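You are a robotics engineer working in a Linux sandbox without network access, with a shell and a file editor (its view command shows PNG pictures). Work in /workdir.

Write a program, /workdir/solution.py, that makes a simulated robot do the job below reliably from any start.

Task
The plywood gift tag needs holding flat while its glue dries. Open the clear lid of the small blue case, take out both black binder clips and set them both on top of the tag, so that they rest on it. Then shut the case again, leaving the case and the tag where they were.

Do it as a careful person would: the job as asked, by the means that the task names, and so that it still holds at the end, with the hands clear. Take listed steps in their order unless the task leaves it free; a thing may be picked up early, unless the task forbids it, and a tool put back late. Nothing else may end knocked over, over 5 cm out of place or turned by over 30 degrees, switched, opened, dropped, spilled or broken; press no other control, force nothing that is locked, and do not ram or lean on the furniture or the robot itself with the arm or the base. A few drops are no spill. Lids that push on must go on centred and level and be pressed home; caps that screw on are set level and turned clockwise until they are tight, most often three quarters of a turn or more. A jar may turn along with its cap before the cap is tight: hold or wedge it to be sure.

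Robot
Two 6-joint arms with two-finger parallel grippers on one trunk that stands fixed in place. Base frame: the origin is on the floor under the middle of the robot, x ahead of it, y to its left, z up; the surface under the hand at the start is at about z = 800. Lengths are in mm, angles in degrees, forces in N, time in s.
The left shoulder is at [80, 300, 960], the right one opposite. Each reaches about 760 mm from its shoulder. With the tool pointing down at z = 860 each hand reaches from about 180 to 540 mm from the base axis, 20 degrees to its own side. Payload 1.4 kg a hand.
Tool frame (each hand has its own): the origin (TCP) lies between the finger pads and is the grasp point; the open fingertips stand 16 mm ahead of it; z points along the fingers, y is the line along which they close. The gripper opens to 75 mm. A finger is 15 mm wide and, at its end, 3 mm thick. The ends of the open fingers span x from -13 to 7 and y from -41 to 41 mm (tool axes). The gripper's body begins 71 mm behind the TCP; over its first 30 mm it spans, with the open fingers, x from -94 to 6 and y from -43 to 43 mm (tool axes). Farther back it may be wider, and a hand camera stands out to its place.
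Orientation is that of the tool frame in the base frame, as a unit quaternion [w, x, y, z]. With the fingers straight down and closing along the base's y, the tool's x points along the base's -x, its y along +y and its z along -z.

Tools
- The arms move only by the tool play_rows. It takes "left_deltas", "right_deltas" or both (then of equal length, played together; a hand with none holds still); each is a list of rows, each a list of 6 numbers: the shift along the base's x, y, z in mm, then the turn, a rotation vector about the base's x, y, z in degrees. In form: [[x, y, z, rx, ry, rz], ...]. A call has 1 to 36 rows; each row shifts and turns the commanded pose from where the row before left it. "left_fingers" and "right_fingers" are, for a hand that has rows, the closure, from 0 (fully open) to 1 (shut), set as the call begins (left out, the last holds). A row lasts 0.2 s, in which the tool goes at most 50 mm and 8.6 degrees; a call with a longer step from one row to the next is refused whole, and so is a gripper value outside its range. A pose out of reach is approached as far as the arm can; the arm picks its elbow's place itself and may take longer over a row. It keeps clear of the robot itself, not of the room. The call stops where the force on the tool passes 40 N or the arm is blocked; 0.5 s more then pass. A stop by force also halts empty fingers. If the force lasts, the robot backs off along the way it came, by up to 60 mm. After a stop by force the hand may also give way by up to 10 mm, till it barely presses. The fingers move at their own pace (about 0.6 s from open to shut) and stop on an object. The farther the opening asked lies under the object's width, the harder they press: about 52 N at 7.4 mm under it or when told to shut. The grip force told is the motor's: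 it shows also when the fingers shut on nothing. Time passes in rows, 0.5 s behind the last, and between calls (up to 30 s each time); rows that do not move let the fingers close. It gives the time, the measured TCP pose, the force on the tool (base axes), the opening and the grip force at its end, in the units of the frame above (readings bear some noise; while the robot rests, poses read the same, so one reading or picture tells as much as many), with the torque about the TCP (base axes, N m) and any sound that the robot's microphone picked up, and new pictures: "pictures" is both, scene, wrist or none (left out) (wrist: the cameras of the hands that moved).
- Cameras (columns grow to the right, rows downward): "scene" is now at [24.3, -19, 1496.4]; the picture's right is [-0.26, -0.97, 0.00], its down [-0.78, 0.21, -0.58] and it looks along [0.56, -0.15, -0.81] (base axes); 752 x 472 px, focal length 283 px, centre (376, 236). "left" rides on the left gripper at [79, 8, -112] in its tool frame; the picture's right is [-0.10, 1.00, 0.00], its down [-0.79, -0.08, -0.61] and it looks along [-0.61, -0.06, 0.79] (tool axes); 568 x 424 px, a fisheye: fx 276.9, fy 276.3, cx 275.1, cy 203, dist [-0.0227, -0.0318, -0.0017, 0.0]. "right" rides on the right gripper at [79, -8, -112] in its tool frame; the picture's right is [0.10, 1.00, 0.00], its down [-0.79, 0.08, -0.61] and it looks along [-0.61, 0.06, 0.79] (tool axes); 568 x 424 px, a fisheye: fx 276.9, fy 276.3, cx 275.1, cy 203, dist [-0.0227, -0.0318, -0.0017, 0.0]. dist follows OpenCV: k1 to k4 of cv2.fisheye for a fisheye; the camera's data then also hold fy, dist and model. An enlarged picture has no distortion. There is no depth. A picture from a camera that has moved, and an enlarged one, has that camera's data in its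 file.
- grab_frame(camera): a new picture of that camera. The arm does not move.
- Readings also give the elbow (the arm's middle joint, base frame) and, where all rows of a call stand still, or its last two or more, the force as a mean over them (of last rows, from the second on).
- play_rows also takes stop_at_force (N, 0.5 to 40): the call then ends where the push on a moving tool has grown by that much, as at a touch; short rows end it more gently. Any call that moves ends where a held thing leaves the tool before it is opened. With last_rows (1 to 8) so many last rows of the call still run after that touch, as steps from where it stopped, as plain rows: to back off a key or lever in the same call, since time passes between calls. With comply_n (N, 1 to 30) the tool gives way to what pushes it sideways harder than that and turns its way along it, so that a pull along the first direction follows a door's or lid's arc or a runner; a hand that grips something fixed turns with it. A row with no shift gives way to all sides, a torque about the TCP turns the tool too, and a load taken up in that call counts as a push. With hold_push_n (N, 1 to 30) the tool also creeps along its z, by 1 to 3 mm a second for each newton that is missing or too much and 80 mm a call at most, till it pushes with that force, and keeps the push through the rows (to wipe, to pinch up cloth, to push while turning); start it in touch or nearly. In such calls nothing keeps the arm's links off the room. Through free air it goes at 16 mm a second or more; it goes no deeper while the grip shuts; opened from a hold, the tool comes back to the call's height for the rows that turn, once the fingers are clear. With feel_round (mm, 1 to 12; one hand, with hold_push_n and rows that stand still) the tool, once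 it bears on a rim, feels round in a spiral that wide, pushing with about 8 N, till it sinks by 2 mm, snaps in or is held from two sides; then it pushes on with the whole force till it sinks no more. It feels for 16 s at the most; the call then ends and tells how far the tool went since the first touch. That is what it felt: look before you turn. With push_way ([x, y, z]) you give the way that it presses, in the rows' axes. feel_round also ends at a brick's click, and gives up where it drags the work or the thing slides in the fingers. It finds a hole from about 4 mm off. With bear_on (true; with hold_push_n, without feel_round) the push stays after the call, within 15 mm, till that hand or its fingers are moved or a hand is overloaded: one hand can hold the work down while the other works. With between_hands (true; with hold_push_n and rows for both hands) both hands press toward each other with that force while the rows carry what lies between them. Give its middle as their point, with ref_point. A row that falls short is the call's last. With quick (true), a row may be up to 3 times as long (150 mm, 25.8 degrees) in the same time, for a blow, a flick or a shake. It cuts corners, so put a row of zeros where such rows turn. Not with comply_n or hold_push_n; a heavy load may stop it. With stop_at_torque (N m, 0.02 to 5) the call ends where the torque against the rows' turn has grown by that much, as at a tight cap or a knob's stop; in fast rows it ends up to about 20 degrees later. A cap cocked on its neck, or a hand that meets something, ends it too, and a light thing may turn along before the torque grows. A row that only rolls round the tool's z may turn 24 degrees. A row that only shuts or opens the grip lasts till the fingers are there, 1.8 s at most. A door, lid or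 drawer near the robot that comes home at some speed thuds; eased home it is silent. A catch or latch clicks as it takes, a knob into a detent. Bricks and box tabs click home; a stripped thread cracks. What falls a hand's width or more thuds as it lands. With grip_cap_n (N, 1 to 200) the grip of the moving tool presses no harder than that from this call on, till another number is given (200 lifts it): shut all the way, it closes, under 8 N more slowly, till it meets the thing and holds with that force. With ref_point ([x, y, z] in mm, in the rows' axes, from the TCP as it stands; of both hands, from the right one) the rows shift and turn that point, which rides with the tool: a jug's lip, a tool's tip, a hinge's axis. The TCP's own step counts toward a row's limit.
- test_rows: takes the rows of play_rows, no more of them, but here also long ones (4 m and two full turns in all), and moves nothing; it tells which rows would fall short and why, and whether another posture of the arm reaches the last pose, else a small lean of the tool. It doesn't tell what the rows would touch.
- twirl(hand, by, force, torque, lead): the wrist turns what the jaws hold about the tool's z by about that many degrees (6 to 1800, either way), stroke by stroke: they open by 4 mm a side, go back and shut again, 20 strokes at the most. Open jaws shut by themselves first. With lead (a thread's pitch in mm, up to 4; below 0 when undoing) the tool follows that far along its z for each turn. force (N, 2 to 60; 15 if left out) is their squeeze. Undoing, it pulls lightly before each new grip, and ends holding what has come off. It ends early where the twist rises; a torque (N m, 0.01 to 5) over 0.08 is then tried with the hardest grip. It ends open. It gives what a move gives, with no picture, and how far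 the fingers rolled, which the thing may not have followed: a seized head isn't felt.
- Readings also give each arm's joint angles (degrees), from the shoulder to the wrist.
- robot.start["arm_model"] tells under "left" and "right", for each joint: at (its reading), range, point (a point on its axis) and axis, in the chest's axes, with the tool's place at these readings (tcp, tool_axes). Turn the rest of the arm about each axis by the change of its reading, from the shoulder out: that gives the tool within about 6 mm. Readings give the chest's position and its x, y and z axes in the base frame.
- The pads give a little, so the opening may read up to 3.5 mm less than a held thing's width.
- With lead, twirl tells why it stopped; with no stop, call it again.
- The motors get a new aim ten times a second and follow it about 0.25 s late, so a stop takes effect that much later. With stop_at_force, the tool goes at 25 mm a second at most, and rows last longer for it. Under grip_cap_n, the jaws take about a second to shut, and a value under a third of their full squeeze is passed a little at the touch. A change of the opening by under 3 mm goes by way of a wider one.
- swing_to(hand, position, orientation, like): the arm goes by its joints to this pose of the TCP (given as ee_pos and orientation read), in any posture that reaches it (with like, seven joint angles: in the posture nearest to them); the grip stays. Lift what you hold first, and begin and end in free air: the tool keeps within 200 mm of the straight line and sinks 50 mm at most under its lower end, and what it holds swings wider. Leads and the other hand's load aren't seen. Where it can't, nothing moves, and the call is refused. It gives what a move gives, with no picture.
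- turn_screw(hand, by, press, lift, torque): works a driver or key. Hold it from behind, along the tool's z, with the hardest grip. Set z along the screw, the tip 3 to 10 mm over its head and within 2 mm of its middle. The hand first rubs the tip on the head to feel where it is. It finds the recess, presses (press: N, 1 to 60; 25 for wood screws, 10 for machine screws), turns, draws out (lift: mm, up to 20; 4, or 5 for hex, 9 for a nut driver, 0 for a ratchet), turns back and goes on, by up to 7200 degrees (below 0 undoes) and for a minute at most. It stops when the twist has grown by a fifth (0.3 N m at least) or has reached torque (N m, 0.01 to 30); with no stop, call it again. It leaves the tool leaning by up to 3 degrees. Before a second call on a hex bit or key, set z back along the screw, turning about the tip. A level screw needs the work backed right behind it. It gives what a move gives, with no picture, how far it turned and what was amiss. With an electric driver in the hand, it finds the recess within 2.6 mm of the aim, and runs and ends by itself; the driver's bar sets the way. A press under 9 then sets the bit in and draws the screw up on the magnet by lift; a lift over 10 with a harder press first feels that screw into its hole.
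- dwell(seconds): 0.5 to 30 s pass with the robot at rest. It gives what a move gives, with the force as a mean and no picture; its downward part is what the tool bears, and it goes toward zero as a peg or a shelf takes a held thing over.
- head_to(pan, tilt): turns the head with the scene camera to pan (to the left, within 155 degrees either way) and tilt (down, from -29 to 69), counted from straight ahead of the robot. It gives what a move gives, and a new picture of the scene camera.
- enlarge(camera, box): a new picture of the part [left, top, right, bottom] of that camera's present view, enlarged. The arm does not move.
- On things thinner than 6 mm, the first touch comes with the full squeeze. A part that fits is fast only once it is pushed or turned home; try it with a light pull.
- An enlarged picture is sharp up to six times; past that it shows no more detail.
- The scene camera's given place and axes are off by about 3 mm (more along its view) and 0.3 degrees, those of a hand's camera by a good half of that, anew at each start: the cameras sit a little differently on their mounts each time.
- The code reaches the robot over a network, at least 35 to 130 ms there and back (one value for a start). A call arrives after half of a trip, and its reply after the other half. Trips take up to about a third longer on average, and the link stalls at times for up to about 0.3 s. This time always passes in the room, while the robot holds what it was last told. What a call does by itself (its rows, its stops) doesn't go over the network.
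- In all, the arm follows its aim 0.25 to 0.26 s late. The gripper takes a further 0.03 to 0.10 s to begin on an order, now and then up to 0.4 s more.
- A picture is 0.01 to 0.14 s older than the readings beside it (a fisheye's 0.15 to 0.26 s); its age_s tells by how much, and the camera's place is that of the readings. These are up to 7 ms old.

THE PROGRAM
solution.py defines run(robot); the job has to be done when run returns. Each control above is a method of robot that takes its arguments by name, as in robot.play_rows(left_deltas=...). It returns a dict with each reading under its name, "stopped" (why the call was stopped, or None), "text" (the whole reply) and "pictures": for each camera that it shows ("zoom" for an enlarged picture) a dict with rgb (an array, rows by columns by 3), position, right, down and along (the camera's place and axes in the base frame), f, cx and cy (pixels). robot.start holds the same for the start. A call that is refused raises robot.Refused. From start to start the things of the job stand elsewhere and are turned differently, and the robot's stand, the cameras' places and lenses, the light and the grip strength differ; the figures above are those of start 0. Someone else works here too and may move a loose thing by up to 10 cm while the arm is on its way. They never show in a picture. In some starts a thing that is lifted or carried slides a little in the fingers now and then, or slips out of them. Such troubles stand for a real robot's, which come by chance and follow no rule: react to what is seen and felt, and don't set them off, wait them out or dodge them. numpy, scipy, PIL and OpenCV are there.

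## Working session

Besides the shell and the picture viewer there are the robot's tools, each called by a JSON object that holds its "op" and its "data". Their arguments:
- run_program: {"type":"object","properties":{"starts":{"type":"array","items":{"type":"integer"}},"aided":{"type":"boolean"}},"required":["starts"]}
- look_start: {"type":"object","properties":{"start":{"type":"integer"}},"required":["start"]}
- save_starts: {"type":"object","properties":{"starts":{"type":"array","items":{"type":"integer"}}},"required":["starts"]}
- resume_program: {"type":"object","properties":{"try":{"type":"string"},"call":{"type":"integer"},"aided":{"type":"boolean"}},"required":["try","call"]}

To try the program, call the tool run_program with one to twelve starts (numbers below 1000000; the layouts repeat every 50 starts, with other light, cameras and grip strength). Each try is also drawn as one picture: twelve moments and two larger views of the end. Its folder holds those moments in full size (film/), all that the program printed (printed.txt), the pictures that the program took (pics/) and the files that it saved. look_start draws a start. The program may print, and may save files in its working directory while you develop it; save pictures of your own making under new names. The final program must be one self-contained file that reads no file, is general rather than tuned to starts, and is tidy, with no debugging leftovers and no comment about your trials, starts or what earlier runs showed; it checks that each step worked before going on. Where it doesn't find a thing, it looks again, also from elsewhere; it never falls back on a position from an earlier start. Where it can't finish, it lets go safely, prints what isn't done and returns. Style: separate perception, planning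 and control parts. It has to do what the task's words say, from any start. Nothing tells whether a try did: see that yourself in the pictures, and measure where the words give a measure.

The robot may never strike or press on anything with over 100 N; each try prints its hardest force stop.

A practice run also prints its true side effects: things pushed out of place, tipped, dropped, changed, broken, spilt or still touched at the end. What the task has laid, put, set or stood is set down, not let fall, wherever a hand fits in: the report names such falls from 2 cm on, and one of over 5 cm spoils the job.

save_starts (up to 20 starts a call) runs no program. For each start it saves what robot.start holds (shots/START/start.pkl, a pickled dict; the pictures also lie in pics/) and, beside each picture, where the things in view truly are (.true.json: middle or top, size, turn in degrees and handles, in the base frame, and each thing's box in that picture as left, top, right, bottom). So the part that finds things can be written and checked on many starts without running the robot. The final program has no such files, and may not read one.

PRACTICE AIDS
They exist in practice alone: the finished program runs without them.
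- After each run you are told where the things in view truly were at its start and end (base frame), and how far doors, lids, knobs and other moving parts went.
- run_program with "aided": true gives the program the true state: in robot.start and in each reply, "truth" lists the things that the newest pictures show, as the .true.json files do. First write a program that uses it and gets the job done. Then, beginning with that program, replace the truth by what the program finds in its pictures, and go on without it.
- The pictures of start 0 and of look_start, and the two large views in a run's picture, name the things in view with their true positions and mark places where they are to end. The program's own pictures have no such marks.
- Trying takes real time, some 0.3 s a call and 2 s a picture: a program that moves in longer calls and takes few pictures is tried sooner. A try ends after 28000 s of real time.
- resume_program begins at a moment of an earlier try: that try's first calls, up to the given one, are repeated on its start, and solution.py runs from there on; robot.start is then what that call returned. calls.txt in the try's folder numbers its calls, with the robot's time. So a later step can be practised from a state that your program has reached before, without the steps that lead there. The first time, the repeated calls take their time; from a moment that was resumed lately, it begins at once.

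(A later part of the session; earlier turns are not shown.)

```bash
cd /workdir/dev; cat p3_percept.py
```

```text
# ---------------------------------------------------------------- perception: cameras


class View:
    """A picture with its camera."""

    def __init__(self, picture, advance=0.0):
        self.rgb = np.asarray(picture["rgb"]).astype(np.float32)
        self.focal = np.array([picture["f"], picture.get("fy", picture["f"])])
        self.centre = np.array([picture["cx"], picture["cy"]]) - 0.5
        self.dist = picture["dist"] if picture.get("model") == "fisheye" else None
        axes = np.array([picture["right"], picture["down"], picture["along"]]).T
        self.pose = pose(Rotation.from_matrix(axes).as_matrix(), picture["position"] + advance * axes[:, 2])

    def bend(self, angle):
        return angle * np.polyval([*self.dist[::-1], 1], angle ** 2)

    def project(self, points, camera=None):
        local = apply(inverse(self.pose if camera is None else camera), points)
        across, depth = local[..., :2], local[..., 2:]
        if self.dist is None:
            return self.centre + self.focal * across / np.maximum(depth, 1e-3)
        radius = np.linalg.norm(across, axis=-1, keepdims=True) + 1e-9
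        return self.centre + self.focal * across / radius * self.bend(np.minimum(np.arctan2(radius, depth), 1.35))

    def rays(self, pixels):
        """Unit rays through pixels, in camera axes."""
        across = (np.asarray(pixels, float) - self.centre) / self.focal
        radius = np.linalg.norm(across, axis=-1, keepdims=True) + 1e-9
        if self.dist is None:
            angle = np.arctan(radius)
        else:
            angles = np.linspace(0, 1.3, 400)
            angle = np.interp(radius, self.bend(angles), angles)
        return np.concatenate([np.sin(angle) * across / radius, np.cos(angle)], -1)

    def on_plane(self, pixels, z):
        rays = self.rays(pixels) @ self.pose[:3, :3].T
        return self.pose[:3, 3] + rays * (z - self.pose[2, 3]) / np.minimum(rays[..., 2:], -1e-3)

    def sample(self, image, points, border=cv2.BORDER_CONSTANT):
        """The image's values at a two-dimensional array of points in space."""
        pixels = self.project(points).astype(np.float32)
        return cv2.remap(image, pixels[..., 0], pixels[..., 1], cv2.INTER_LINEAR, borderMode=border)

    def cover(self, points, grow=0):
        """Mask of the convex solid with these corners."""
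        mask = np.zeros(self.rgb.shape[:2], np.uint8)
        hull = cv2.convexHull(np.clip(self.project(points) * 16, -1e6, 1e6).astype(np.int32))
        cv2.fillConvexPoly(mask, hull, 1, shift=4)
        return (widen(mask, grow) if grow else mask) > 0


def blur(image, sigma):
    return cv2.GaussianBlur(image.astype(np.float32), (0, 0), sigma)


def widen(mask, pixels):
    """The mask grown by so many pixels, or shrunk if they are negative."""
    disc = cv2.getStructuringElement(cv2.MORPH_ELLIPSE, (2 * abs(pixels) + 1,) * 2)
    return (cv2.dilate if pixels > 0 else cv2.erode)(mask.astype(np.uint8), disc) > 0


def blueness(rgb):
    smooth = blur(rgb, 0.8)
    return (smooth[..., 2] - smooth[..., 0]) / (smooth[..., 2] + smooth[..., 0] + 10)


def blobs(mask, least):
    """The connected parts of a mask with at least so many pixels, largest first."""
    _, labels, stats, _ = cv2.connectedComponentsWithStats(mask.astype(np.uint8), connectivity=4)
    areas = stats[1:, cv2.CC_STAT_AREA]
    return [labels == k + 1 for k in np.argsort(-areas) if areas[k] >= least]


def outline(mask):
    """Pixels on the outer border of a mask."""
    contours, _ = cv2.findContours(mask.astype(np.uint8), cv2.RETR_EXTERNAL, cv2.CHAIN_APPROX_NONE)
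    return max(contours, key=len)[:, 0].astype(float)


def outside_of(corners, pixels):
    """How far pixels lie outside the convex hull of the corners; negative inside."""
    hull = corners[cv2.convexHull(corners.astype(np.float32), returnPoints=False)[:, 0]]
    sides = np.roll(hull, -1, 0) - hull
    normals = sides[:, ::-1] * [1, -1] / (np.linalg.norm(sides, axis=1, keepdims=True) + 1e-9)
    return (pixels @ normals.T - (hull * normals).sum(1)).max(1)


def edge_pixels(image, corners, reach):
    """Where the image falls most steeply going outward across the convex hull of the corners."""
    hull = corners[cv2.convexHull(corners.astype(np.float32), returnPoints=False)[:, 0]]
    offsets, found = np.arange(-reach, reach + 0.1, 0.25), []
    for a, b in zip(hull, np.roll(hull, -1, 0)):
        length = np.linalg.norm(b - a)
        if length < 12:
            continue
        along = (b - a) / length
        normal = along[::-1] * [1, -1]
        stops = a + np.arange(4, length - 3, 3)[:, None] * along
        grid = (stops[:, None] + offsets[:, None] * normal).astype(np.float32)
        profiles = cv2.remap(image, grid[..., 0], grid[..., 1], cv2.INTER_CUBIC, borderMode=cv2.BORDER_REPLICATE)
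        fall = -np.gradient(cv2.GaussianBlur(profiles, (0, 0), 2.5, sigmaY=0.8), axis=1)
        found.append(stops + offsets[fall.argmax(1), None] * normal)
    return np.vstack(found)


# ---------------------------------------------------------------- perception: where a hand truly is


def wood_mask(rgb):
    smooth = blur(rgb, 1.0) + 1
    light = smooth.sum(2)
    mask = (smooth[..., 0] > 1.12 * smooth[..., 2]) & (smooth[..., 0] > smooth[..., 1]) & (light > 90)
    return mask & (light > 0.45 * np.median(light[mask])) if mask.any() else mask


def masked_blur(image, mask, sigma):
    return blur(image * mask, sigma) / (blur(mask, sigma) + 1e-3)


def grain(image, mask):
    return np.clip(masked_blur(image, mask, 0.8) - masked_blur(image, mask, 4), -0.04, 0.04) * mask


def log_light(rgb):
    return np.log(rgb.sum(2) + 20)


class TableMap:
    """The table's wood grain from above; a hand camera is located by matching its picture to it."""

    LOW, HIGH, STEP = np.array([230.0, -440.0]), np.array([730.0, 400.0]), 0.5
    PASSES = ((45, 28, 18, (12, 8, 6, 4, 3, 2, 1.5, 1, 1)), (10, 20, 16, (2, 1.5, 1, 0.7, 0.5)),
              (4, 16, 14, (1, 0.7, 0.5, 0.4)), (3, 16, 14, (0.5, 0.4, 0.3, 0.3)))

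    def __init__(self, views):
        x, y = np.meshgrid(*[np.arange(a, b, self.STEP) for a, b in zip(self.LOW, self.HIGH)], indexing="ij")
        points = np.stack([x, y, np.full(x.shape, TABLE)], -1)
        total, weights = np.zeros(x.shape, np.float32), np.zeros(x.shape, np.float32)
        for view in views:
            mask = widen(wood_mask(view.rgb), -3)
            mask[[0, -1]] = mask[:, [0, -1]] = False
            light = log_light(view.rgb)
            weight = view.sample(np.minimum(cv2.distanceTransform(mask.astype(np.uint8), cv2.DIST_L2, 3), 10), points)
            total += weight * view.sample(light - masked_blur(light, mask, 20), points)
            weights += weight
        self.image = total / (weights + 1e-6)
        self.known = (weights > 0.5).astype(np.uint8)

    def render(self, rays, camera):
        """What a camera would see of the map, where that is known, and the points it sees."""
        rays = rays @ camera[:3, :3].T
        points = camera[:3, 3] + rays * (TABLE - camera[2, 3]) / np.minimum(rays[..., 2:], -0.05)
        rows, columns = np.moveaxis(((points[..., :2] - self.LOW) / self.STEP).astype(np.float32), -1, 0)
        fine = [cv2.resize(cells, None, fx=2, fy=2) for cells in (columns, rows)]
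        image = cv2.resize(cv2.remap(self.image, *fine, cv2.INTER_LINEAR), rows.shape[::-1],
                           interpolation=cv2.INTER_AREA)
        known = (cv2.remap(self.known, columns, rows, cv2.INTER_NEAREST) > 0) & (rays[..., 2] < -0.22)
        return image, known, points

    def matches(self, rays, camera, seen, visible, reach, half, stride):
        """Table points, the pixels where the picture shows them, and how sharply in each direction."""
        image, known, points = self.render(rays, camera)
        expected, padded, found = grain(image, known), np.pad(seen, reach), []
        for y in range(half, image.shape[0] - half, stride):
            for x in range(half, image.shape[1] - half, stride):
                patch = np.s_[y - half:y + half + 1, x - half:x + half + 1]
                if not known[y, x] or known[patch].mean() < 0.7 or visible[patch].mean() < 0.5:
                    continue
                window = padded[y - half:y + half + 1 + 2 * reach, x - half:x + half + 1 + 2 * reach]
                scores = cv2.matchTemplate(window, expected[patch], cv2.TM_CCORR_NORMED)
                _, best, _, (i, j) = cv2.minMaxLoc(scores)
                if best < 0.35 or not (0 < i < 2 * reach and 0 < j < 2 * reach):
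                    continue
                n = scores[j - 1:j + 2, i - 1:i + 2].astype(float)
                slope = np.array([n[1, 2] - n[1, 0], n[2, 1] - n[0, 1]]) / 2
                mixed = (n[0, 2] + n[2, 0] - n[2, 2] - n[0, 0]) / 4
                curves, axes = np.linalg.eigh([[2 * best - n[1, 2] - n[1, 0], mixed],
                                               [mixed, 2 * best - n[2, 1] - n[0, 1]]])
                curves = np.maximum(curves, 1e-3)
                pixel = np.array([x + i - reach, y + j - reach]) + np.clip(axes @ (axes.T @ slope / curves), -1, 1)
                found.append((points[y, x], pixel, (axes * np.sqrt(curves * best / (1.02 - best))).T))
        return [np.array(column) for column in zip(*found)]

    def locate(self, view, guess):
        """The camera's true pose, and the number of patches that agree on it."""
        height, width = view.rgb.shape[:2]
        rays = view.rays(np.stack(np.meshgrid(np.arange(width), np.arange(height)), -1))
        visible = widen(wood_mask(view.rgb), -2)
        seen = grain(log_light(view.rgb), visible)
        trust = np.diag(np.array([15, 15, 15, 0.08, 0.08, 0.08]) ** -2.0)
        steps = np.diag([0.1] * 3 + [1e-3] * 3)

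        def nudged(T, change):
            return pose(turn(change[3:]) @ T[:3, :3], T[:3, 3] + change[:3])

        camera, agreeing = guess, 0
        for reach, half, stride, tolerances in self.PASSES:
            found = self.matches(rays, camera, seen, visible, reach, half, stride)
            if not found:
                return guess, 0
            points, pixels, sharpness = found
            for tolerance in tolerances:
                now = view.project(points, camera)
                J = np.stack([(view.project(points, nudged(camera, s)) - now) / s.sum() for s in steps], -1)
                J = sharpness @ J / tolerance
                miss = np.einsum("nij,nj->ni", sharpness, pixels - now) / tolerance
                weights = (1 + (miss ** 2).sum(1)) ** -2
                back = np.r_[guess[:3, 3] - camera[:3, 3], turn_between(camera, guess)]
                camera = nudged(camera, np.linalg.solve(np.einsum("n,nik,nil->kl", weights, J, J) + trust,
                                                        np.einsum("n,nik,ni->k", weights, J, miss) + trust @ back))
                agreeing = weights.sum()
        return camera, agreeing


TIP_X, TIP_Z, TIP_HALF = 7.0, 13.8, 0.9


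def fingertip(view, tool, side, opening):
    """Pixel of one fingertip's corner, or None."""
    y, z = np.meshgrid(np.arange(-10, 10, 0.1) + side * (opening / 2 + TIP_HALF), np.arange(0, 30, 0.1))
    light = view.sample(view.rgb.sum(2), apply(tool, np.stack([np.full(y.shape, TIP_X), y, z], -1)))
    dark, bright = np.percentile(light[:30], 10), np.median(light[-60:])
    fingers = [part for part in blobs(light < (dark + bright) / 2, 1000) if part[0].any()]
    if not fingers or bright < 1.6 * dark:
        return None
    end = np.nonzero(fingers[0].sum(1) >= 12)[0].max()
    if not 40 < end < len(z) - 40:
        return None
    shaft = np.s_[end - 30:end - 10]
    return view.project(apply(tool, [TIP_X, y[shaft][fingers[0][shaft]].mean(), z[end, 0]]))


def camera_mount(view, tool, opening):
    """The hand camera's pose in the tool frame, set right by where it sees the open fingertips; or None."""
    pixels = [fingertip(view, tool, side, opening) for side in (1, -1)]
    if any(pixel is None for pixel in pixels):
        return None
    tips = np.array([[TIP_X, side * (opening / 2 + TIP_HALF), TIP_Z] for side in (1, -1)])
    given = inverse(tool) @ view.pose
    fit = least_squares(lambda shift: (view.project(tips, shifted(given, shift)) - pixels).ravel(), np.zeros(3))
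    return shifted(given, fit.x) if np.abs(fit.fun).max() < 1.5 and np.linalg.norm(fit.x) < 13 else None


# ---------------------------------------------------------------- perception: the case


def spot_cases(view):
    """Rough poses of blue things of the case's size, likeliest first."""
    spots = []
    for part in blobs(widen(widen(blueness(view.rgb) > 0.03, 2), -2), 250):
        points = view.on_plane(outline(part), TABLE + CASE_Z / 2)[:, :2]
        (x, y), (a, b), angle = cv2.minAreaRect(points.astype(np.float32))
        misfit = abs(max(a, b) - 2 * CASE_Y - 5) + abs(min(a, b) - 2 * CASE_X - 18)
        if misfit < 60 and 200 < x < 750 and abs(y) < 450:
            spots.append((misfit, flat(x, y, (angle + (90 if a > b else 0) + 90) % 180 - 90)))
    return [spot for _, spot in sorted(spots, key=lambda entry: entry[0])]


def fit_case(view, guess, fit_distance=False):
    """The case's pose by its blue outline, and how much nearer the camera is than it says; or None."""
    expected = view.cover(apply(guess, CASE_BODY))
    blue = blueness(view.rgb)
    parts = blobs(widen(widen(blue > 0.4 * np.median(blue[~expected]), 2), -2), 0.15 * expected.sum())
    if not parts:
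        return None
    border = outline(max(parts, key=lambda part: (part & expected).sum()))

    def corners(x, solid):
        camera = shifted(view.pose, x[3] * view.pose[:3, 2]) if len(x) > 3 else view.pose
        return view.project(apply(flat(*x[:3]), solid), camera)

    def misses(x, pixels):
        return np.min([outside_of(corners(x, solid), pixels) for solid in (CASE_BODY, HINGE_BAR)], 0)

    x = np.array([guess[0, 3], guess[1, 3], yaw_of(guess)])
    for tolerance in (15, 4):
        x = least_squares(misses, x, loss="cauchy", f_scale=tolerance, args=(border,)).x
    x = np.r_[x, 0.0] if fit_distance else x
    for reach in (6, 3):
        edges = edge_pixels(-view.rgb.sum(2), corners(x, CASE_MOUTH), reach)
        x = least_squares(lambda x: outside_of(corners(x, CASE_MOUTH), edges), x, loss="cauchy", f_scale=0.5).x
    if (np.abs(misses(x, border)) < 3).sum() < 0.55 * len(outline(expected)):
        return None
    return flat(*x[:3]), (x[3] if fit_distance else 0.0)
```

```bash
cd /workdir/dev; cat p4_find.py; cat sm.py; cat sub.py; cat replay.py; cat off.py
```

```text
# ---------------------------------------------------------------- perception: fitting things by their edges


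class Edges:
    """The edges in a view, for telling how well a thing's wireframe lies on them."""

    def __init__(self, view, near, hidden=None):
        self.view = view
        self.scale = np.linalg.norm(np.subtract(*view.project([near, near + view.pose[:3, 0]])))
        light = np.log(blur(view.rgb, 0.8) + 20)
        gy, gx = np.gradient(light, axis=(0, 1))
        xx, yy, xy = (gx * gx).mean(2), (gy * gy).mean(2), (gx * gy).mean(2)
        seen = np.ones(xx.shape) if hidden is None else ~hidden
        field = np.dstack([yy - xx, -2 * xy]) / (xx + yy + 0.03 ** 2)[..., None]
        field = np.dstack([field * seen[..., None], seen])
        self.coarse, self.fine = blur(field, 1.1 * self.scale), blur(field, 0.3 * self.scale)

    def agreement(self, points, directions, weights, field):
        """For each row of points, how well edges run through them in these directions: 1 at best."""
        run = self.view.project(points + directions) - self.view.project(points)
        angle = 2 * np.arctan2(run[..., 1], run[..., 0])
        values = self.view.sample(field, points)
        along = values[..., 0] * np.cos(angle) + values[..., 1] * np.sin(angle)
        return (along * weights).sum(1) / np.maximum((values[..., 2] * weights).sum(1), 0.4 * weights.sum(1))

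    def scores(self, frame, places, field):
        """The agreement of a wireframe at places, given as rows of x, y, z, yaw."""
        result = []
        for part in np.array_split(places, 1 + len(places) // 2000):
            R = Rotation.from_euler("z", part[:, 3:], degrees=True).as_matrix().transpose(0, 2, 1)
            points = frame.points @ R + part[:, None, :3]
            facing = ((self.view.pose[:3, 3] - points) * (frame.normals @ R)).sum(2) > 0
            result.append(self.agreement(points, frame.directions @ R, facing, field))
        return np.concatenate(result)

    def polish(self, frame, place):
        """The best pose close to a place, and its score."""
        degree = np.degrees(1 / np.linalg.norm(frame.points[:, :2], axis=1).max())
        for step, field in ((0.8, self.coarse), (0.5, self.fine), (0.2, self.fine)):
            offsets = step * np.arange(-2, 3)
            places = place + lattice(offsets, offsets, [0], degree * offsets)
            scores = self.scores(frame, places, field)
            place = places[scores.argmax()]
        return flat(*place[[0, 1, 3, 2]]), scores.max()

    def fit(self, frame, guess, reach=8, turns=(-6, -3, 0, 3, 6)):
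        """The best pose within reach of a guess, and its score."""
        offsets = np.arange(-reach, reach + 0.1, 1.5)
        places = np.r_[guess[:3, 3], yaw_of(guess)] + lattice(offsets, offsets, [0], turns)
        return self.polish(frame, places[self.scores(frame, places, self.coarse).argmax()])


# ---------------------------------------------------------------- perception: lid, tag and clips


def lid_angle(edges, case):
    """The lid's angle, by where its blue tab is seen."""
    view, angles = edges.view, np.arange(50, 123, 0.5)
    middle, half = (LID_LENGTH + TAB_END) / 2, TAB_WIDTH / 2
    across = np.r_[np.linspace(3 - half, half - 3, 8), half + np.arange(4, 12, 2), -half - np.arange(4, 12, 2)]
    blue = view.sample(blueness(view.rgb), np.array([[lid_point(case, a, middle, y) for y in across] for a in angles]))
    inside = np.sort(blue[:, :8])[:, 1]
    contrast = (inside - np.maximum(blue[:, 8:12].mean(1), blue[:, 12:].mean(1))) * (inside > 0)
    if contrast.max() > 0.12:
        peak = (contrast > 0.5 * contrast.max()) & (np.abs(angles - angles[contrast.argmax()]) < 7)
        return angles[peak].mean()
    if edges.fit(TAB_EDGES, case, 0, [0])[1] > 0.4:
        return 0.0
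    # The tab neither stands out nor lies on the case: it is seen end on, against the hinge.
    x, _, z = apply(inverse(case), view.pose[:3, 3]) - HINGE
    return np.degrees(np.arctan2(z, -x)) + 2


def spot_tag(view, low, high):
    """The tag's rough pose within a stretch of table, by its yellower hue, and how much of it shows."""
    step, half = 2.0, np.arange(-56, 57, 2.0)
    cells = np.stack(np.meshgrid(*[np.arange(a - 56, b + 57, step) for a, b in zip(low, high)], [TABLE + TAG_Z],
                                 indexing="ij"), -1)[:, :, 0]
    wood = widen(wood_mask(view.rgb), -1)
    hue = masked_blur(np.log(view.rgb + 5) @ [-0.68, 1, -0.32], wood, 1.5)
    seen = view.sample(wood.astype(np.float32), cells) > 0.9
    hue = view.sample(hue, cells)
    around = masked_blur(hue, seen, 30)
    around = masked_blur(hue, seen & (hue < around + 0.012), 25)
    evidence = (np.clip((hue - around) / 0.032, 0, 1) * 2 - 1) * seen
    best = (0, None)
    for yaw in range(0, 360, 5):
        off = off_tag(apply(flat(0, 0, -yaw), lattice(half, half, [0]))).reshape(len(half), -1)
        shape = (off < 0).astype(np.float32)
        scores = cv2.matchTemplate(evidence.astype(np.float32), shape, cv2.TM_CCORR)
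        scores -= cv2.matchTemplate(np.maximum(evidence, 0).astype(np.float32),
                                    ((off > 2) & (off < 8)).astype(np.float32), cv2.TM_CCORR)
        i, j = np.unravel_index(scores.argmax(), scores.shape)
        if scores[i, j] / shape.sum() > best[0]:
            best = (scores[i, j] / shape.sum(), flat(low[0] + step * i, low[1] + step * j, yaw))
    return best[::-1]


def fit_tag(edges, guess):
    """The tag's pose, whichever way round it lies, and its score."""
    return max([edges.fit(TAG_EDGES, guess @ flat(0, 0, yaw, 0), 4.5) for yaw in (0, 180)], key=lambda fit: fit[1])


def find_clips(edges, low, high, case, tag):
    """Poses and scores of the likeliest clips in a stretch of table, sought around small grey patches."""
    xs, ys = np.arange(low[0], high[0], 2.0), np.arange(low[1], high[1], 2.0)
    cells = lattice(xs, ys, [TABLE]).reshape(len(xs), len(ys), 3)
    cells[..., 2] = ground(case, tag, cells)
    blue = blueness(edges.view.rgb)
    grey = np.abs(blue - 0.25 * np.median(blue[wood_mask(edges.view.rgb)])) < 0.11
    grey = widen(grey, -round(2 * edges.scale)) & ~widen(widen(grey, -round(22 * edges.scale)), round(24 * edges.scale))
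    cells = cells[edges.view.sample(grey.astype(np.float32), cells + [0, 0, CLIP_PLATE[2]]) > 0.5]
    if not len(cells):
        return []
    places = np.vstack([np.c_[cells - apply(flat(0, 0, yaw, 0), CLIP_PLATE * [1, 1, 0]), np.full(len(cells), yaw)]
                        for yaw in range(0, 360, 8)])
    scores, plates, found = edges.scores(CLIP_EDGES, places, edges.coarse), np.tile(cells[:, :2], (45, 1)), []
    for _ in range(4):
        near = np.linalg.norm(plates - plates[scores.argmax()], axis=1) < 16
        rivals = np.argsort(-np.where(near, scores, -1))[:6]
        clip, score = max([edges.polish(CLIP_EDGES, places[k]) for k in rivals], key=lambda fit: fit[1])
        if all(np.linalg.norm(apply(clip, CLIP_PLATE) - apply(other, CLIP_PLATE)) > 15 for other, _ in found):
            found.append((clip, score))
        scores[near] = -1
    return sorted(found, key=lambda fit: -fit[1])


def held_sag(edges, clip):
    """How much lower than the given pose a held clip hangs, having slid and tipped in the fingers; and the score."""
    frame, middle = CLIP_EDGES, CLIP_PLATE * [1, 1, 0.5]
    facing = ((edges.view.pose[:3, 3] - apply(clip, frame.points)) * (frame.normals @ clip[:3, :3].T)).sum(1) > 0
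    best = np.zeros(4)
    for field, slides in ((edges.coarse, lattice(range(-2, 3), (-1, 0, 1), range(-13, 3), range(-4, 18, 2))),
                          (edges.fine, lattice(*[np.arange(-1, 1.1, 0.5)] * 3, range(-2, 3)))):
        slides = best + slides
        R = Rotation.from_euler("y", slides[:, 3:], degrees=True).as_matrix().transpose(0, 2, 1)
        points = apply(clip, (frame.points - middle) @ R + middle + slides[:, None, :3])
        scores = edges.agreement(points, frame.directions @ R @ clip[:3, :3].T, np.tile(facing, (len(R), 1)), field)
        best, tipped = slides[scores.argmax()], R[scores.argmax()]
    return max(0.0, -((CLIP_UNDERSIDE - middle) @ tipped + middle + best[:3])[:, 2].min()), scores.max()


def bare_spots(view):
    """Points on the table with nothing but well-lit wood around them."""
    wood, light = wood_mask(view.rgb), blur(view.rgb.sum(2), 2)
    wood = (wood & (light > 0.65 * np.median(light[wood]))).astype(np.float32)
    spots = lattice(np.arange(300, 620, 20), np.arange(-260, 260, 20), [TABLE])
    return spots[view.sample(wood, spots[:, None] + lattice(*[np.arange(-36, 37, 6)] * 2, [0])).mean(1) > 0.97]


class Eyes:
    """Takes the pictures and tells what they show."""

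    HEADS = ((0, 56), (-18, 50), (18, 62))
    LOW, HIGH = np.array([270.0, -360.0]), np.array([690.0, 300.0])
    TAG_SCORE, CLIP_SCORE, CASE_SCORE = 0.45, 0.44, 0.35

    def __init__(self, robot):
        self.robot, self.advance, self.mounts = robot, 0.0, {}
        self.picture = self.table = None

    def zoom(self, points):
        scene = View(self.picture, self.advance)
        pixels = np.clip(scene.project(points), 0, scene.rgb.shape[1::-1])
        box = [int(value) for value in (*pixels.min(0), *pixels.max(0))]
        return View(self.robot.enlarge(camera="scene", box=box)["pictures"]["zoom"], self.advance)

    def overview(self):
        return self.zoom(lattice(*zip(self.LOW, self.HIGH), [TABLE]))

    def calibrate(self, hand, tool, opening):
        """Finds how a hand's camera sits, by its view of the open fingertips."""
        view = View(self.robot.enlarge(camera=hand, box=[175, 125, 380, 215])["pictures"]["zoom"])
        mount = camera_mount(view, tool, opening)
        self.mounts[hand] = inverse(tool) @ view.pose if mount is None else mount

    def survey(self, attempt):
        """Turns the head, sets the picture's scale by the case, and maps the table."""
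        pan, tilt = self.HEADS[attempt % len(self.HEADS)]
        self.picture = self.robot.head_to(pan=pan, tilt=tilt)["pictures"]["scene"]
        self.advance = 0.0
        for guess in spot_cases(View(self.picture))[:2]:
            fit = fit_case(self.zoom(apply(guess, lattice((-70, 70), (-90, 90), (0, 32)))), guess, True)
            if fit:
                self.advance = float(np.clip(fit[1], -15, 15))
                break
        self.table = TableMap([self.zoom(lattice(xs, ys, [TABLE]))
                               for xs in ((270, 490), (480, 700)) for ys in ((-380, -10), (-10, 350))])

    def examine(self, case, tag, others):
        """The scene by one enlarged picture around where things are thought to be; or None."""
        points = np.vstack([apply(case, lattice((-70, 105), (-80, 80), [0])),
                            apply(case, lattice((10, 100), (-30, 30), [135]))]
                           + [thing[:3, 3] + lattice((-65, 65), (-65, 65), [0]) for thing in [tag, *others]])
        view = self.zoom(points)
        fit = fit_case(view, case)
        if not fit:
            return None
        edges, case = Edges(view, case[:3, 3]), fit[0]
        guess, _ = spot_tag(view, tag[:2, 3] - 30, tag[:2, 3] + 30)
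        tag, score = (None, 0) if guess is None else fit_tag(edges, guess)
        if score < self.TAG_SCORE:
            return None
        clips = find_clips(edges, points.min(0), points.max(0), case, tag)
        return Scene(case, lid_angle(edges, case), tag, [clip for clip, score in clips if score > self.CLIP_SCORE][:2])

    def look(self, last=None, others=()):
        """The scene: sought first where things were last seen, then all over the table. None if it is not found."""
        scene = last and self.examine(last.case, last.tag, [*last.clips, *others])
        if scene and len(scene.clips) == 2:
            return scene
        view = self.overview()
        cases, (tag, _) = spot_cases(view), spot_tag(view, self.LOW, self.HIGH)
        if not cases or tag is None:
            return scene
        clips = find_clips(Edges(view, cases[0][:3, 3]), self.LOW, self.HIGH, cases[0], tag)
        return self.examine(cases[0], tag, [clip for clip, score in clips[:2] if score > 0.3]) or scene

    def locate(self, hand, guess, picture=None):
        """A hand's view from its true place, and the tool's true pose or None if the table does not tell it."""
        view = View(picture or self.robot.grab_frame(camera=hand)["pictures"][hand])
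        camera, agreeing = self.table.locate(view, guess @ self.mounts[hand])
        view.pose = camera if agreeing > 40 else guess @ self.mounts[hand]
        return view, camera @ inverse(self.mounts[hand]) if agreeing > 40 else None

    def sag(self, hand, tool, opening, held):
        """How far the clip in a hand hangs below its given pose in the tool frame; None if it is not made out."""
        view = View(self.robot.enlarge(camera=hand, box=[205, 110, 345, 240])["pictures"]["zoom"])
        view.pose = pose(tool[:3, :3].T @ view.pose[:3, :3], self.mounts[hand][:3, 3])
        fingers = view.cover(finger(opening, 1)) | view.cover(finger(opening, -1))
        sag, score = held_sag(Edges(view, held[:3, 3], fingers), held)
        return sag if score > 0.25 else None

    def past_fingers(self, hand, view, opening, near, held=None):
        """The edges in a hand's view, less what its fingers and a held clip hide."""
        tool = view.pose @ inverse(self.mounts[hand])
        solids = [apply(tool, finger(opening, side)) for side in (1, -1)]
        if held is not None:
            solids.append(apply(tool @ held, np.vstack([CLIP_EDGES.points, CLIP_UNDERSIDE])))
        return Edges(view, near, np.any([view.cover(solid, 5) for solid in solids], 0))


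# compact summary of runs
import sys,re,glob,numpy as np
for d in sorted(sum([glob.glob('/workdir/runs/%s*'%a) for a in sys.argv[1:]],[])):
    T=open(d+'/say.txt').read().split('\n'); out=[]
    def f(p): return [float(m.group(1)) for l in T for m in [re.search(p,l)] if m]
    for l in T:
        if m:=re.search(r"stroke \('(.)\w+', (\d+)\) (\d+) -> (\d+)",l): out.append('%s%s:%s>%s'%m.groups())
        elif m:=re.search(r"plan (\S+)s Grip\(hand='(.)\w+', pitch=(\d+), heading=(\d+).*room (\S+) to .*? (\S+?) ?\] slack (\S+)",l): t,h,p,hd,ro,y,s=m.groups(); out.append('[%s%s/%s r%s y%s %s]'%(h.upper(),p,hd,ro,y.split('.')[0],'s'+s if float(s)>-20 else 'relay'))
        elif 'PRINT' in l or 'STOP' in l or 'sound' in l or 'heard' in l or 'Error' in l: out.append('<'+l.strip().replace('PRINT ','')[:110]+'>')
        elif 'survey' in l and 'survey 0' not in l: out.append('SURVEY')
        elif m:=re.search(r'sag (\S+) score (\S+)',l):
            if float(m.group(1))>2.5 or float(m.group(2))<.35: out.append('sag%s(%s)'%m.groups())
    cl=[sorted(map(float,re.findall(r"', (0\.\d+)\)",T[i-1])))[::-1]+[0,0,0] for i,l in enumerate(T) if 'examine' in l and 'find_clips' in T[i-1]]
    def mn(x): return '%.2f'%min(x) if len(x) else '-'
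    print(d.split('/')[-1],' '.join(out))
    print('    min: loc',mn(f(r'locate n=(\d+)')),'case',mn(f(r'hand fit case.* (\S+)$')),'clip',mn(f(r'hand fit clip.* (\S+)$')),'tag',mn(f(r'hand fit tag.* (\S+)$')),'| scene tag',mn(f(r'fit_tag.* (\S+)$')),'clip2',mn([c[1] for c in cl]),'clip3max %.2f'%max([c[2] for c in cl]+[0]),'| settle max %.1f'%max([np.linalg.norm(np.array(m.group(1).split(),float)) for l in T for m in [re.search(r'settled miss \[(.*)\]',l)] if m]+[0]))
def sub(f,a,b):
    s=open('/workdir/dev/'+f).read(); assert s.count(a)==1,(f,a,s.count(a)); open('/workdir/dev/'+f,'w').write(s.replace(a,b))
def between(f,a,b,new):
    s=open('/workdir/dev/'+f).read(); assert s.count(a)==1,(f,a,s.count(a)); i=s.index(a); j=s.index(b,i+len(a)) if b else len(s)
    open('/workdir/dev/'+f,'w').write(s[:i]+new+s[j:])
# replays a logged run through the current code, as far as the log goes (motion replies are those of the log)
import sys,pickle,os
run_=sys.argv[1]
src=''.join(open('/workdir/dev/%s.py'%f).read() for f in 'p1_geom p2_things p3_percept p4_find p5_plan p6_control dbg2'.split())
log=pickle.load(open('/workdir/runs/%s/log.pkl'%run_,'rb'))
os.makedirs('/tmp/rp',exist_ok=True); os.chdir('/tmp/rp'); open('say.txt','w')
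open('all.py','w').write(src); exec(compile(src,'all.py','exec'))
class R:
    start=log[0][2]; i=0
    class Refused(Exception): pass
    def __getattr__(s,n):
        def f(**k):
            R.i+=1
            if R.i>=len(log) or log[R.i][0]!=n: raise SystemExit('log ends/differs at %d %s %s'%(R.i,n,str(k)[:100]))
            return log[R.i][2]
        return f
try: run(R())
except SystemExit as e: builtins.print(e)
builtins.print(open('say.txt').read())
# offline helpers
for f in ('p1_geom','p2_things','p3_percept','p4_find','p5_plan'): exec(open('/workdir/dev/'+f+'.py').read())
import pickle,sys,glob,json,time
np.set_printoptions(precision=1,suppress=True,linewidth=200)
def load(run): return pickle.load(open('/workdir/runs/%s/log.pkl'%run,'rb'))
def reading(r,h):
    w,x,y,z=r[h+'_orientation']; return pose(Rotation.from_quat([x,y,z,w]).as_matrix(),r[h+'_ee_pos'])
def draw(im,v,pts,col=(0,255,0),S=1,closed=False):
    p=((v.project(pts)+0.5)*S-0.5)*16; cv2.polylines(im,[p.astype(np.int32)],closed,col,1,cv2.LINE_AA,shift=4)
def bgr(v,S=1,gamma=1): return cv2.resize((255*(v.rgb[...,::-1]/255)**gamma).astype(np.uint8),None,fx=S,fy=S,interpolation=cv2.INTER_CUBIC)
def grid(ims,cols):
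    H=max(i.shape[0] for i in ims); W=max(i.shape[1] for i in ims)
    ims=[np.pad(i,((0,H-i.shape[0]),(0,W-i.shape[1]),(0,0))) for i in ims]
    while len(ims)%cols: ims.append(ims[0]*0)
    cv2.imwrite('/workdir/m.png',np.vstack([np.hstack(ims[i:i+cols]) for i in range(0,len(ims),cols)]))

def wire(im,v,fr,T,col=(0,255,0),S=1):
    P=apply(T,fr.points); vis=((v.pose[:3,3]-P)*(fr.normals@T[:3,:3].T)).sum(1)>0
    for p in v.project(P[vis]): cv2.circle(im,tuple((((p+.5)*S-.5)*16).astype(int)),10,col,-1,cv2.LINE_AA,4)
```

```bash
cd /workdir; cat runs/017_start7/say.txt | cut -c1-220; cat dev/t22.py
```

```text
     mount [  76.8    7.9 -112. ]
   #2 t2 follow left 9 to [360. 380. 900. 180.] miss [1.3 0.6 0.6] rot [ 0.2 -0.   0.2] F [ 1.4 -0.7 -0.4] w 75.0
     mount [  81.7   -8.7 -116.1]
   #4 t5 follow right 9 to [ 360. -380.  900.  180.] miss [0.2 1.2 0. ] rot [ 0.  -0.1 -0.2] F [ 6.7 -0.3 -0.8] w 75.0
#10 t6 survey 0 advance -1.61
     locate n=194 shift [7.  8.6 4.8] [-3.4  2.5  1.3]
     locate n=222 shift [-6.5 -1.3 -4.7] [-0.6 -3.4  3.1]
     find_clips [('[488.1  26.3 802.    3.2]', 0.71), ('[488.1  76.6 802.    3.5]', 0.68), ('[552.4 -22.8 800.   -0.4]', 0.34), ('[ 659.4 -357.3  800.  -171.5]', 0.32)]
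     fit_tag [ 511.6 -109.1  800.   143. ] 0.85
     find_clips [('[487.8  26.8 802.    3.7]', 0.73), ('[487.8  76.9 802.    4. ]', 0.71), ('[461.3 -87.2 803.  144.7]', 0.27), ('[577.6  -7.  800.  177.1]', 0.25)]
#12 t6 examine 1.4s case [486.3  52.1 800.   -0. ] lid 0.0 tag [ 511.6 -109.1  800.   143. ] clips ['[487.8  26.8 802.    3.7]', '[487.8  76.9 802.    4. ]']
#12 t6 stroke ('left', 60) 0 -> 105 
   #13 t19 follow left 26 to [416.3  52.1 883.9 180. ] miss [0.  0.6 0.5] rot [ 0.4 -0.4  0. ] F [-0.5  1.9  0.9] w 48.0
     locate n=216 shift [ 2.8 -0.  -2.3] [1.3 0.  0. ]
     hand fit case [486.3  52.1 800.   -0. ] -> [488.1  52.1 800.   -0. ] 0.64
   #15 t24 follow left 21 to [412.2  52.1 863.8  90. ] miss [ 1.2 -0.6  0.1] rot [-0.  -0.4 -0.1] F [-0.2 -0.4  2.2] w 48.0
     locate n=134 shift [ 2.3 -0.6 -1.6] [ 0.1 -0.2 -0.2]
   #17 t27 follow left 8 to [440.2  52.1 847.8  90. ] miss [ 0.5 -1.3  0.6] rot [-0.3 -0.3  0. ] F [-2.2  2.3  1.3] w 48.0
   #18 t28 settled miss [-0.6  0.1 -0.4]
   #20 t38 follow left 44 to [552.9  52.  937.1  90. ] miss [-0.2  0.7 -0.2] rot [ 0.1 -0.2 -0.1] F [-4.1  3.4  0.7] w 48.0
   #22 t41 follow left 6 to [553.2  51.4 969.4  90.1] miss [-1.  -0.4  3.3] rot [-0.2 -0.2 -0. ] F [ 0.1 -0.3 -2.2] w 48.0
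   #23 t48 follow left 32 to [ 360.  380.  900. -180.] miss [-0.2  0.4 -1.1] rot [ 0.1 -0.2 -0.2] F [-0.7  0.1 -0.3] w 48.0
     fit_tag [ 511.5 -109.1  800.   143. ] 0.86
     find_clips [('[491.1  26.7 802.    4.1]', 0.74), ('[491.   76.7 802.    5.1]', 0.71), ('[461.4 -87.3 803.  145.5]', 0.28), ('[ 508.5 -121.8  803.   142.9]', 0.26)]
#24 t48 examine 1.3s case [489.7  52.  800.   -0.2] lid 105.5 tag [ 511.5 -109.1  800.   143. ] clips ['[491.1  26.7 802.    4.1]', '[491.   76.7 802.    5.1]']
#25 t48 plan 0.3s Grip(hand='right', pitch=20, heading=0, sag=0.0) room 3.1 to [498.4 -91.7 803.   53. ] slack 7.0 bare 203
   #26 t58 follow right 33 to [ 468.1   25.1  863.6 -175.9] miss [2.9 0.2 0.2] rot [ 0.2 -0.2 -0.2] F [-6.1 -5.2 -1.2] w 40.9
     locate n=239 shift [ 2.8 -2.  -1.4] [-0.7  0.3 -0.3]
     hand fit clip [491.1  26.7 802.    4.1] -> [491.8  27.4 802.    7.3] 0.52
   #28 t61 follow right 10 to [ 469.    24.5  821.6 -172.7] miss [ 0.8 -0.2  1.1] rot [ 0.2 -0.1  0.1] F [-1.3 -0.8  1.5] w 40.9
   #28 t61 settled miss [ 0.8 -0.2  1.1]
   #29 t64 hold 31.7
   #30 t66 follow right 8 to [ 469.    24.5  864.6 -172.7] miss [-1.4  0.9  3.1] rot [ 0.1 -0.1 -0.1] F [-0.7 -1.4 -2.6] w 31.7
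   #30 t66 hold 31.7
     sag 0.5 score 0.44 0.1s
   #32 t70 follow right 14 to [ 484.5 -110.   847.1 -127. ] miss [0.9 0.9 3.2] rot [ 0.2 -0.2  0. ] F [ 5.4  2.7 -0.4] w 31.7
   #32 t70 hold 31.7
     sag 0.0 score 0.44 0.1s
     locate n=233 shift [-1.3  1.4  0.2] [ 0.1 -0.3  0.1]
     hand fit tag [ 511.5 -109.1  800.   143. ] -> [ 511.5 -109.6  800.   143.2] 0.89
   #35 t72 follow right 5 to [ 484.5 -110.6  827.6 -126.8] miss [ 1.2 -0.5 -1.8] rot [0.1 0.1 0. ] F [-0.6  0.5  0.7] w 31.7
   #39 t77 settled miss [0.1 0.7 2.1]
   #40 t78 follow right 2 to [ 484.5 -110.6  822.6 -126.8] miss [-2.1 -1.3 -2.8] rot [-0.1  0.9 -0. ] F [-2.2 -1.6  0.9] w 31.5
   #42 t81 follow right 6 to [ 486.8 -109.7  857.4 -126.5] miss [0.6 0.  3.7] rot [ 0.1 -0.2 -0. ] F [-0.3  0.3 -1.4] w 37.4
   #43 t87 follow right 24 to [ 360. -380.  900.  180.] miss [ 0.4 -0.2  0.5] rot [ 0.   0.3 -0.1] F [ 7.  -1.8 -0.3] w 37.4
     fit_tag [ 511.5 -109.1  800.   143.2] 0.8
     find_clips [('[503.4 -90.2 803.   52.1]', 0.76), ('[491.1  77.  802.    5.2]', 0.72), ('[525.5 -98.6 803.  -38.5]', 0.27), ('[ 495.5 -103.8  803.   -40.2]', 0.26)]
#44 t87 examine 1.4s case [489.7  52.  800.   -0.2] lid 105.5 tag [ 511.5 -109.1  800.   143.2] clips ['[503.4 -90.2 803.   52.1]', '[491.1  77.  802.    5.2]']
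#45 t87 plan 1.5s Grip(hand='right', pitch=25, heading=0, sag=0.0) room 6.2 to [ 537.3 -124.7  803.    43.2] slack 4.9 bare 178
   #46 t99 follow right 36 to [ 466.9   74.8  863.5 -174.8] miss [ 0.4 -1.3 -0.1] rot [-0.1 -0.   0.1] F [5.3 4.9 1.7] w 40.5
     locate n=211 shift [ 1.1 -1.7 -0.2] [-0.2  0.4 -0.1]
     hand fit clip [491.1  77.  802.    5.2] -> [492.2  76.  802.    4.2] 0.39
   #48 t102 follow right 10 to [ 468.    74.3  821.5 -175.8] miss [ 0.8 -0.1 -0.2] rot [-0.1  0.  -0. ] F [1.4 0.2 1.2] w 40.5
   #48 t102 settled miss [ 0.8 -0.1 -0.2]
   #49 t105 hold 31.2
   #50 t107 follow right 8 to [ 468.    74.3  864.5 -175.8] miss [1.6 1.  6.2] rot [ 0.3 -0.4  0.1] F [-2.5 -3.4 -1.8] w 31.2
   #50 t107 hold 31.2
     sag 0.0 score 0.44 0.1s
   #52 t115 follow right 34 to [ 519.6 -141.3  846.5 -136.8] miss [1.2 1.4 1.5] rot [ 0.3 -0.1  0. ] F [-1.   0.5  0.9] w 31.2
   #52 t115 hold 31.2
     sag 0.0 score 0.40 0.1s
     locate n=221 shift [-0.9  1.1  0.5] [ 0.3 -0.4  0.3]
     hand fit tag [ 511.5 -109.1  800.   143.2] -> [ 512.  -109.4  800.   142.6] 0.71
   #55 t118 follow right 5 to [ 519.8 -141.7  827.5 -137.4] miss [1.9 1.6 2.4] rot [ 0.1 -0.3  0.3] F [-2.7 -0.1  1.5] w 31.2
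   #57 t120 settled miss [0.4 0.2 0.9]
   #58 t121 follow right 3 to [ 519.8 -141.7  822.5 -137.4] miss [-0.3 -0.3  0.3] rot [0.1 0.1 0.1] F [-4.4 -0.5  1.5] w 31.2
   #60 t125 follow right 6 to [ 523.5 -139.5  855.  -137.2] miss [ 0.6 -0.8  4.3] rot [-0.2  0.   0.2] F [ 0.2 -0.7 -1.8] w 38.3
   #61 t130 follow right 24 to [ 360. -380.  900. -180.] miss [-0.9 -0.3  1.2] rot [ 0.2  0.5 -0. ] F [ 3.8 -0.3  1. ] w 38.3
     fit_tag [ 511.5 -108.9  800.   143.3] 0.65
     find_clips [('[503.4 -90.2 803.   52.2]', 0.75), ('[ 536.  -131.1  803.    43.6]', 0.71), ('[526.  -99.1 803.  -36.7]', 0.26), ('[ 495.5 -103.8  803.   -40.2]', 0.26)]
#62 t130 examine 1.4s case [489.7  52.4 800.   -0.2] lid 105.5 tag [ 511.5 -108.9  800.   143.3] clips ['[503.4 -90.2 803.   52.2]', '[ 536.  -131.1  803.    43.6]']
#63 t130 plan 0.2s Grip(hand='right', pitch=20, heading=0, sag=0.0) room 7.3 to [ 537.9 -121.1  803.    53.3] slack 6.5 bare 170
   #64 t138 follow right 23 to [ 519.3 -147.   864.6 -136.4] miss [-0.2  0.  -1.4] rot [0.1 0.5 0. ] F [-4.3 -1.7 -0.1] w 41.4
     locate n=201 shift [ 0.2 -1.3 -0.2] [-0.1 -0.  -0.5]
     hand fit clip [ 536.  -131.1  803.    43.6] -> [ 536.3 -132.3  803.    42.7] 0.72
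   #66 t141 follow right 10 to [ 519.4 -147.9  822.6 -137.3] miss [-1.1 -0.5 -2.4] rot [-0.1  0.5 -0.3] F [-0.4 -0.7  1.5] w 41.4
   #67 t142 settled miss [ 0.5 -0.3  0.4]
   #68 t145 hold 31.2
   #69 t147 follow right 6 to [ 519.4 -147.9  846.6 -137.3] miss [ 1.5 -0.   4. ] rot [0.3 0.  0.2] F [-3.8 -1.5 -2. ] w 31.2
   #69 t147 hold 31.2
     sag 0.0 score 0.51 0.1s
   #71 t149 follow right 5 to [ 524.2 -139.5  846.6 -126.7] miss [-0.1  1.   0.6] rot [0.1 0.2 0.4] F [-3.9 -3.  -0.7] w 31.2
   #71 t149 hold 31.2
     sag 0.0 score 0.53 0.1s
     locate n=211 shift [ 0.1 -0.4  0.1] [ 0.1  0.  -0. ]
     hand fit tag [ 511.5 -108.9  800.   143.3] -> [ 511.1 -108.   800.   142.6] 0.73
   #74 t151 follow right 5 to [ 523.4 -138.8  827.6 -127.4] miss [0.9 1.5 1.6] rot [ 0.2 -0.1  0.3] F [4.1 2.2 0.9] w 31.2
   #78 t156 settled miss [ 0.6 -0.7  1.9]
   #79 t157 follow right 2 to [ 523.4 -138.8  822.6 -127.4] miss [-1.9 -0.2 -2.7] rot [-0.4  0.6  0.2] F [-2.1 -1.   0.9] w 31.2
   #81 t160 follow right 6 to [ 525.  -138.5  856.7 -127.5] miss [0.9 0.4 4.2] rot [-0.1 -0.1  0.2] F [-1.  -0.2 -3.5] w 38.3
   #82 t166 follow right 24 to [ 360. -380.  900.  180.] miss [-0.8 -1.6  0.6] rot [ 0.3  0.5 -0.2] F [ 4.  -0.4  0. ] w 38.3
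     fit_tag [ 511.  -107.8  800.   143. ] 0.69
     find_clips [('[503.2 -89.7 803.   52.4]', 0.74), ('[ 539.  -113.7  803.    52.2]', 0.73), ('[ 522.4 -115.6  803.   -47.4]', 0.28)]
#83 t166 examine 1.4s case [489.7  52.3 800.   -0.2] lid 105.2 tag [ 511.  -107.8  800.   143. ] clips ['[503.2 -89.7 803.   52.4]', '[ 539.  -113.7  803.    52.2]']
#83 t166 stroke ('left', 35) 0 -> 72 
   #84 t173 follow left 26 to [419.7  52.6 883.9 179.8] miss [-2.3  1.7 -2.7] rot [ 0.2  0.2 -0.1] F [-0.1  0.3  1.9] w 48.0
     locate n=219 shift [-1.  -1.4  0.8] [-0.1  0.1  0.3]
     hand fit case [489.7  52.3 800.   -0.2] -> [489.9  52.5 800.   -0.1] 0.65
   #86 t179 follow left 21 to [581.4  52.4 949.  179.9] miss [0.5 0.3 3.2] rot [-0.2 -0.8 -0. ] F [12.3 -7.4  3.5] w 48.0
     locate n=113 shift [-2.  -0.7 -2.5] [ 0.1  0.2 -0.2]
   #88 t181 follow left 7 to [581.4  52.4 917.  179.9] miss [-0.7 -1.   3.5] rot [-0.4 -0.4 -0.1] F [ 6.4 -4.8  1. ] w 48.0
   #90 t183 settled miss [-0.3  0.6 -0.5]
   #91 t188 follow left 18 to [511.6  52.5 922.6 179.9] miss [-0.4  0.7  1.1] rot [-0.4 -0.4 -0.1] F [ 6.6 -2.9  0.4] w 48.0
   #93 t191 follow left 6 to [512.   51.8 953.4 179.8] miss [0.4 0.5 1.1] rot [ 0.1 -0.  -0.1] F [-4.1  3.1 -2. ] w 48.0
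   #94 t198 follow left 30 to [360. 380. 900. 180.] miss [ 1.3  1.6 -0.8] rot [-0.1 -0.2  0.1] F [4.8 0.4 0.4] w 48.0
     fit_tag [ 511.  -107.8  800.   143. ] 0.68
     find_clips [('[503.3 -89.7 803.   51.9]', 0.73), ('[ 539.1 -113.7  803.    52. ]', 0.73), ('[ 521.9 -114.7  803.   -44.3]', 0.28), ('[615.1  -8.7 800.   -2.5]', 0.26)]
#95 t198 examine 1.1s case [489.7  52.4 800.   -0.2] lid 72.0 tag [ 511.  -107.8  800.   143. ] clips ['[503.3 -89.7 803.   51.9]', '[ 539.1 -113.7  803.    52. ]']
#95 t198 stroke ('left', 30) 0 -> 0 pinch
   #96 t205 follow left 26 to [419.7  52.7 883.9 179.8] miss [-0.3  0.8 -2.2] rot [ 0.1 -0.1 -0.1] F [-1.5  1.6 -0.4] w 48.0
     locate n=212 shift [ 1.6 -0.1  2.4] [-0.1 -0.1  0.3]
     hand fit case [489.7  52.4 800.   -0.2] -> [488.7  52.7 800.    0.1] 0.65
   #98 t209 follow left 16 to [ 497.7   52.7  968.5 -179.9] miss [ 0.3  0.3 -1.4] rot [ 0.3 -0.1 -0.4] F [-4.6  2.8 -0.9] w 48.0
     locate n=132 shift [-1.2 -1.3 -0.1] [-0.  -0.1 -0.3]
   #100 t212 follow left 8 to [ 497.7   52.7  936.5 -179.9] miss [-0.1 -0.2  1. ] rot [-0.  -0.1 -0. ] F [ 4.7 -4.1  0.9] w 48.0
   #100 t212 settled miss [-0.1 -0.2  1. ]
   #101 t215 hold 31.7
   #103 t224 follow left 40 to [ 429.    52.5  842.7 -179.9] miss [-2.3  0.8 -3.7] rot [ 0.2  0.3 -0. ] F [0.6 0.5 2.2] w 31.9
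  #104 heard: thud
   #105 t228 follow left 6 to [ 431.2   51.8  878.2 -179.7] miss [ 1.  -0.7  2.9] rot [-0.1 -0.4 -0.4] F [ 0.7  0.7 -2.7] w 47.7
   #106 t234 follow left 26 to [ 360.  380.  900. -180.] miss [ 1.2  1.5 -0.3] rot [ 0.1 -0.3  0. ] F [ 3.1  0.2 -1.7] w 47.7
     fit_tag [ 511.  -107.8  800.   143. ] 0.68
     find_clips [('[503.2 -89.6 803.   52.2]', 0.73), ('[ 539.1 -113.7  803.    52.1]', 0.73), ('[ 521.9 -114.6  803.   -43.9]', 0.28)]
#107 t234 examine 1.2s case [490.2  54.8 800.    0.2] lid 0.0 tag [ 511.  -107.8  800.   143. ] clips ['[503.2 -89.6 803.   52.2]', '[ 539.1 -113.7  803.    52.1]']
#107 t234 PRINT Done: both clips rest on the tag and the case is shut.
#107 t234 END
exec(open('off.py').read())
from multiprocessing import Pool
def one(s):
    st=pickle.load(open('../shots/%d/start.pkl'%s,'rb')); models={h:TrueChain(Chain(st,h)) for h in ('left','right')}
    tr=json.load(open(glob.glob('../shots/%d/pics/*scene*.true.json'%s)[0]))['things']
    t=[t for t in tr if 'gift' in t['name']][0]; c=[t for t in tr if t['name']=='clip case'][0]
    case=flat(*c['centre'][:2],0); tag=flat(*t['centre'][:2],t['yaw']+180)
    sc=Scene(case,104,tag,[case@flat(0,y,5,2) for y in (-25,25)]); t0=time.time(); msg='%2d %s %s %4d'%(s,case[:2,3],tag[:2,3],yaw_of(tag))
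    bare=lattice(np.arange(case[0,3]-105,case[0,3]+65,20),np.arange(-260,260,20),[800])
    try:
        msg+=' lid '+' '.join('%s%d'%(h[0],p) for h,p in [plan_stroke(models,case,k) for k in (opening_stroke(0),opening_stroke(68),closing_stroke(104),closing_stroke(70))])
        for n in range(6):
            loose=[k for k in sc.clips if not rests_on(tag,k)]
            if not loose: break
            loose.sort(key=lambda k:(in_case(case,k[:3,3]),np.linalg.norm(k[:3,3]-tag[:3,3])))
            rest=replace(sc,clips=[k for k in sc.clips if k is not loose[0]]); P=ClipPlanner(models,rest); g,pl=P.plan(loose[0],bare)
            sl=slack(tag,apply(pl,FOOTING))
            msg+=' | %s%d/%d r%.1f y%d '%(g.hand[0],g.pitch,g.heading,min(9,P.room(g,loose[0])),yaw_of(pl))+('s%.1f c%.1f'%(sl,min(9,P.room(g,pl,38))) if sl>0 else 'R%s'%pl[:2,3])
            sc.clips=rest.clips+[pl]
    except Trouble as e: msg+=' FAIL %s'%e
    return msg+' t%.0f'%(time.time()-t0)
if __name__=='__main__':
    with Pool(2) as p:
        for m in p.imap(one,[int(a) for a in sys.argv[1:]] or range(35)): print(m.replace('.]',']').replace('. ',' '),flush=True)
```

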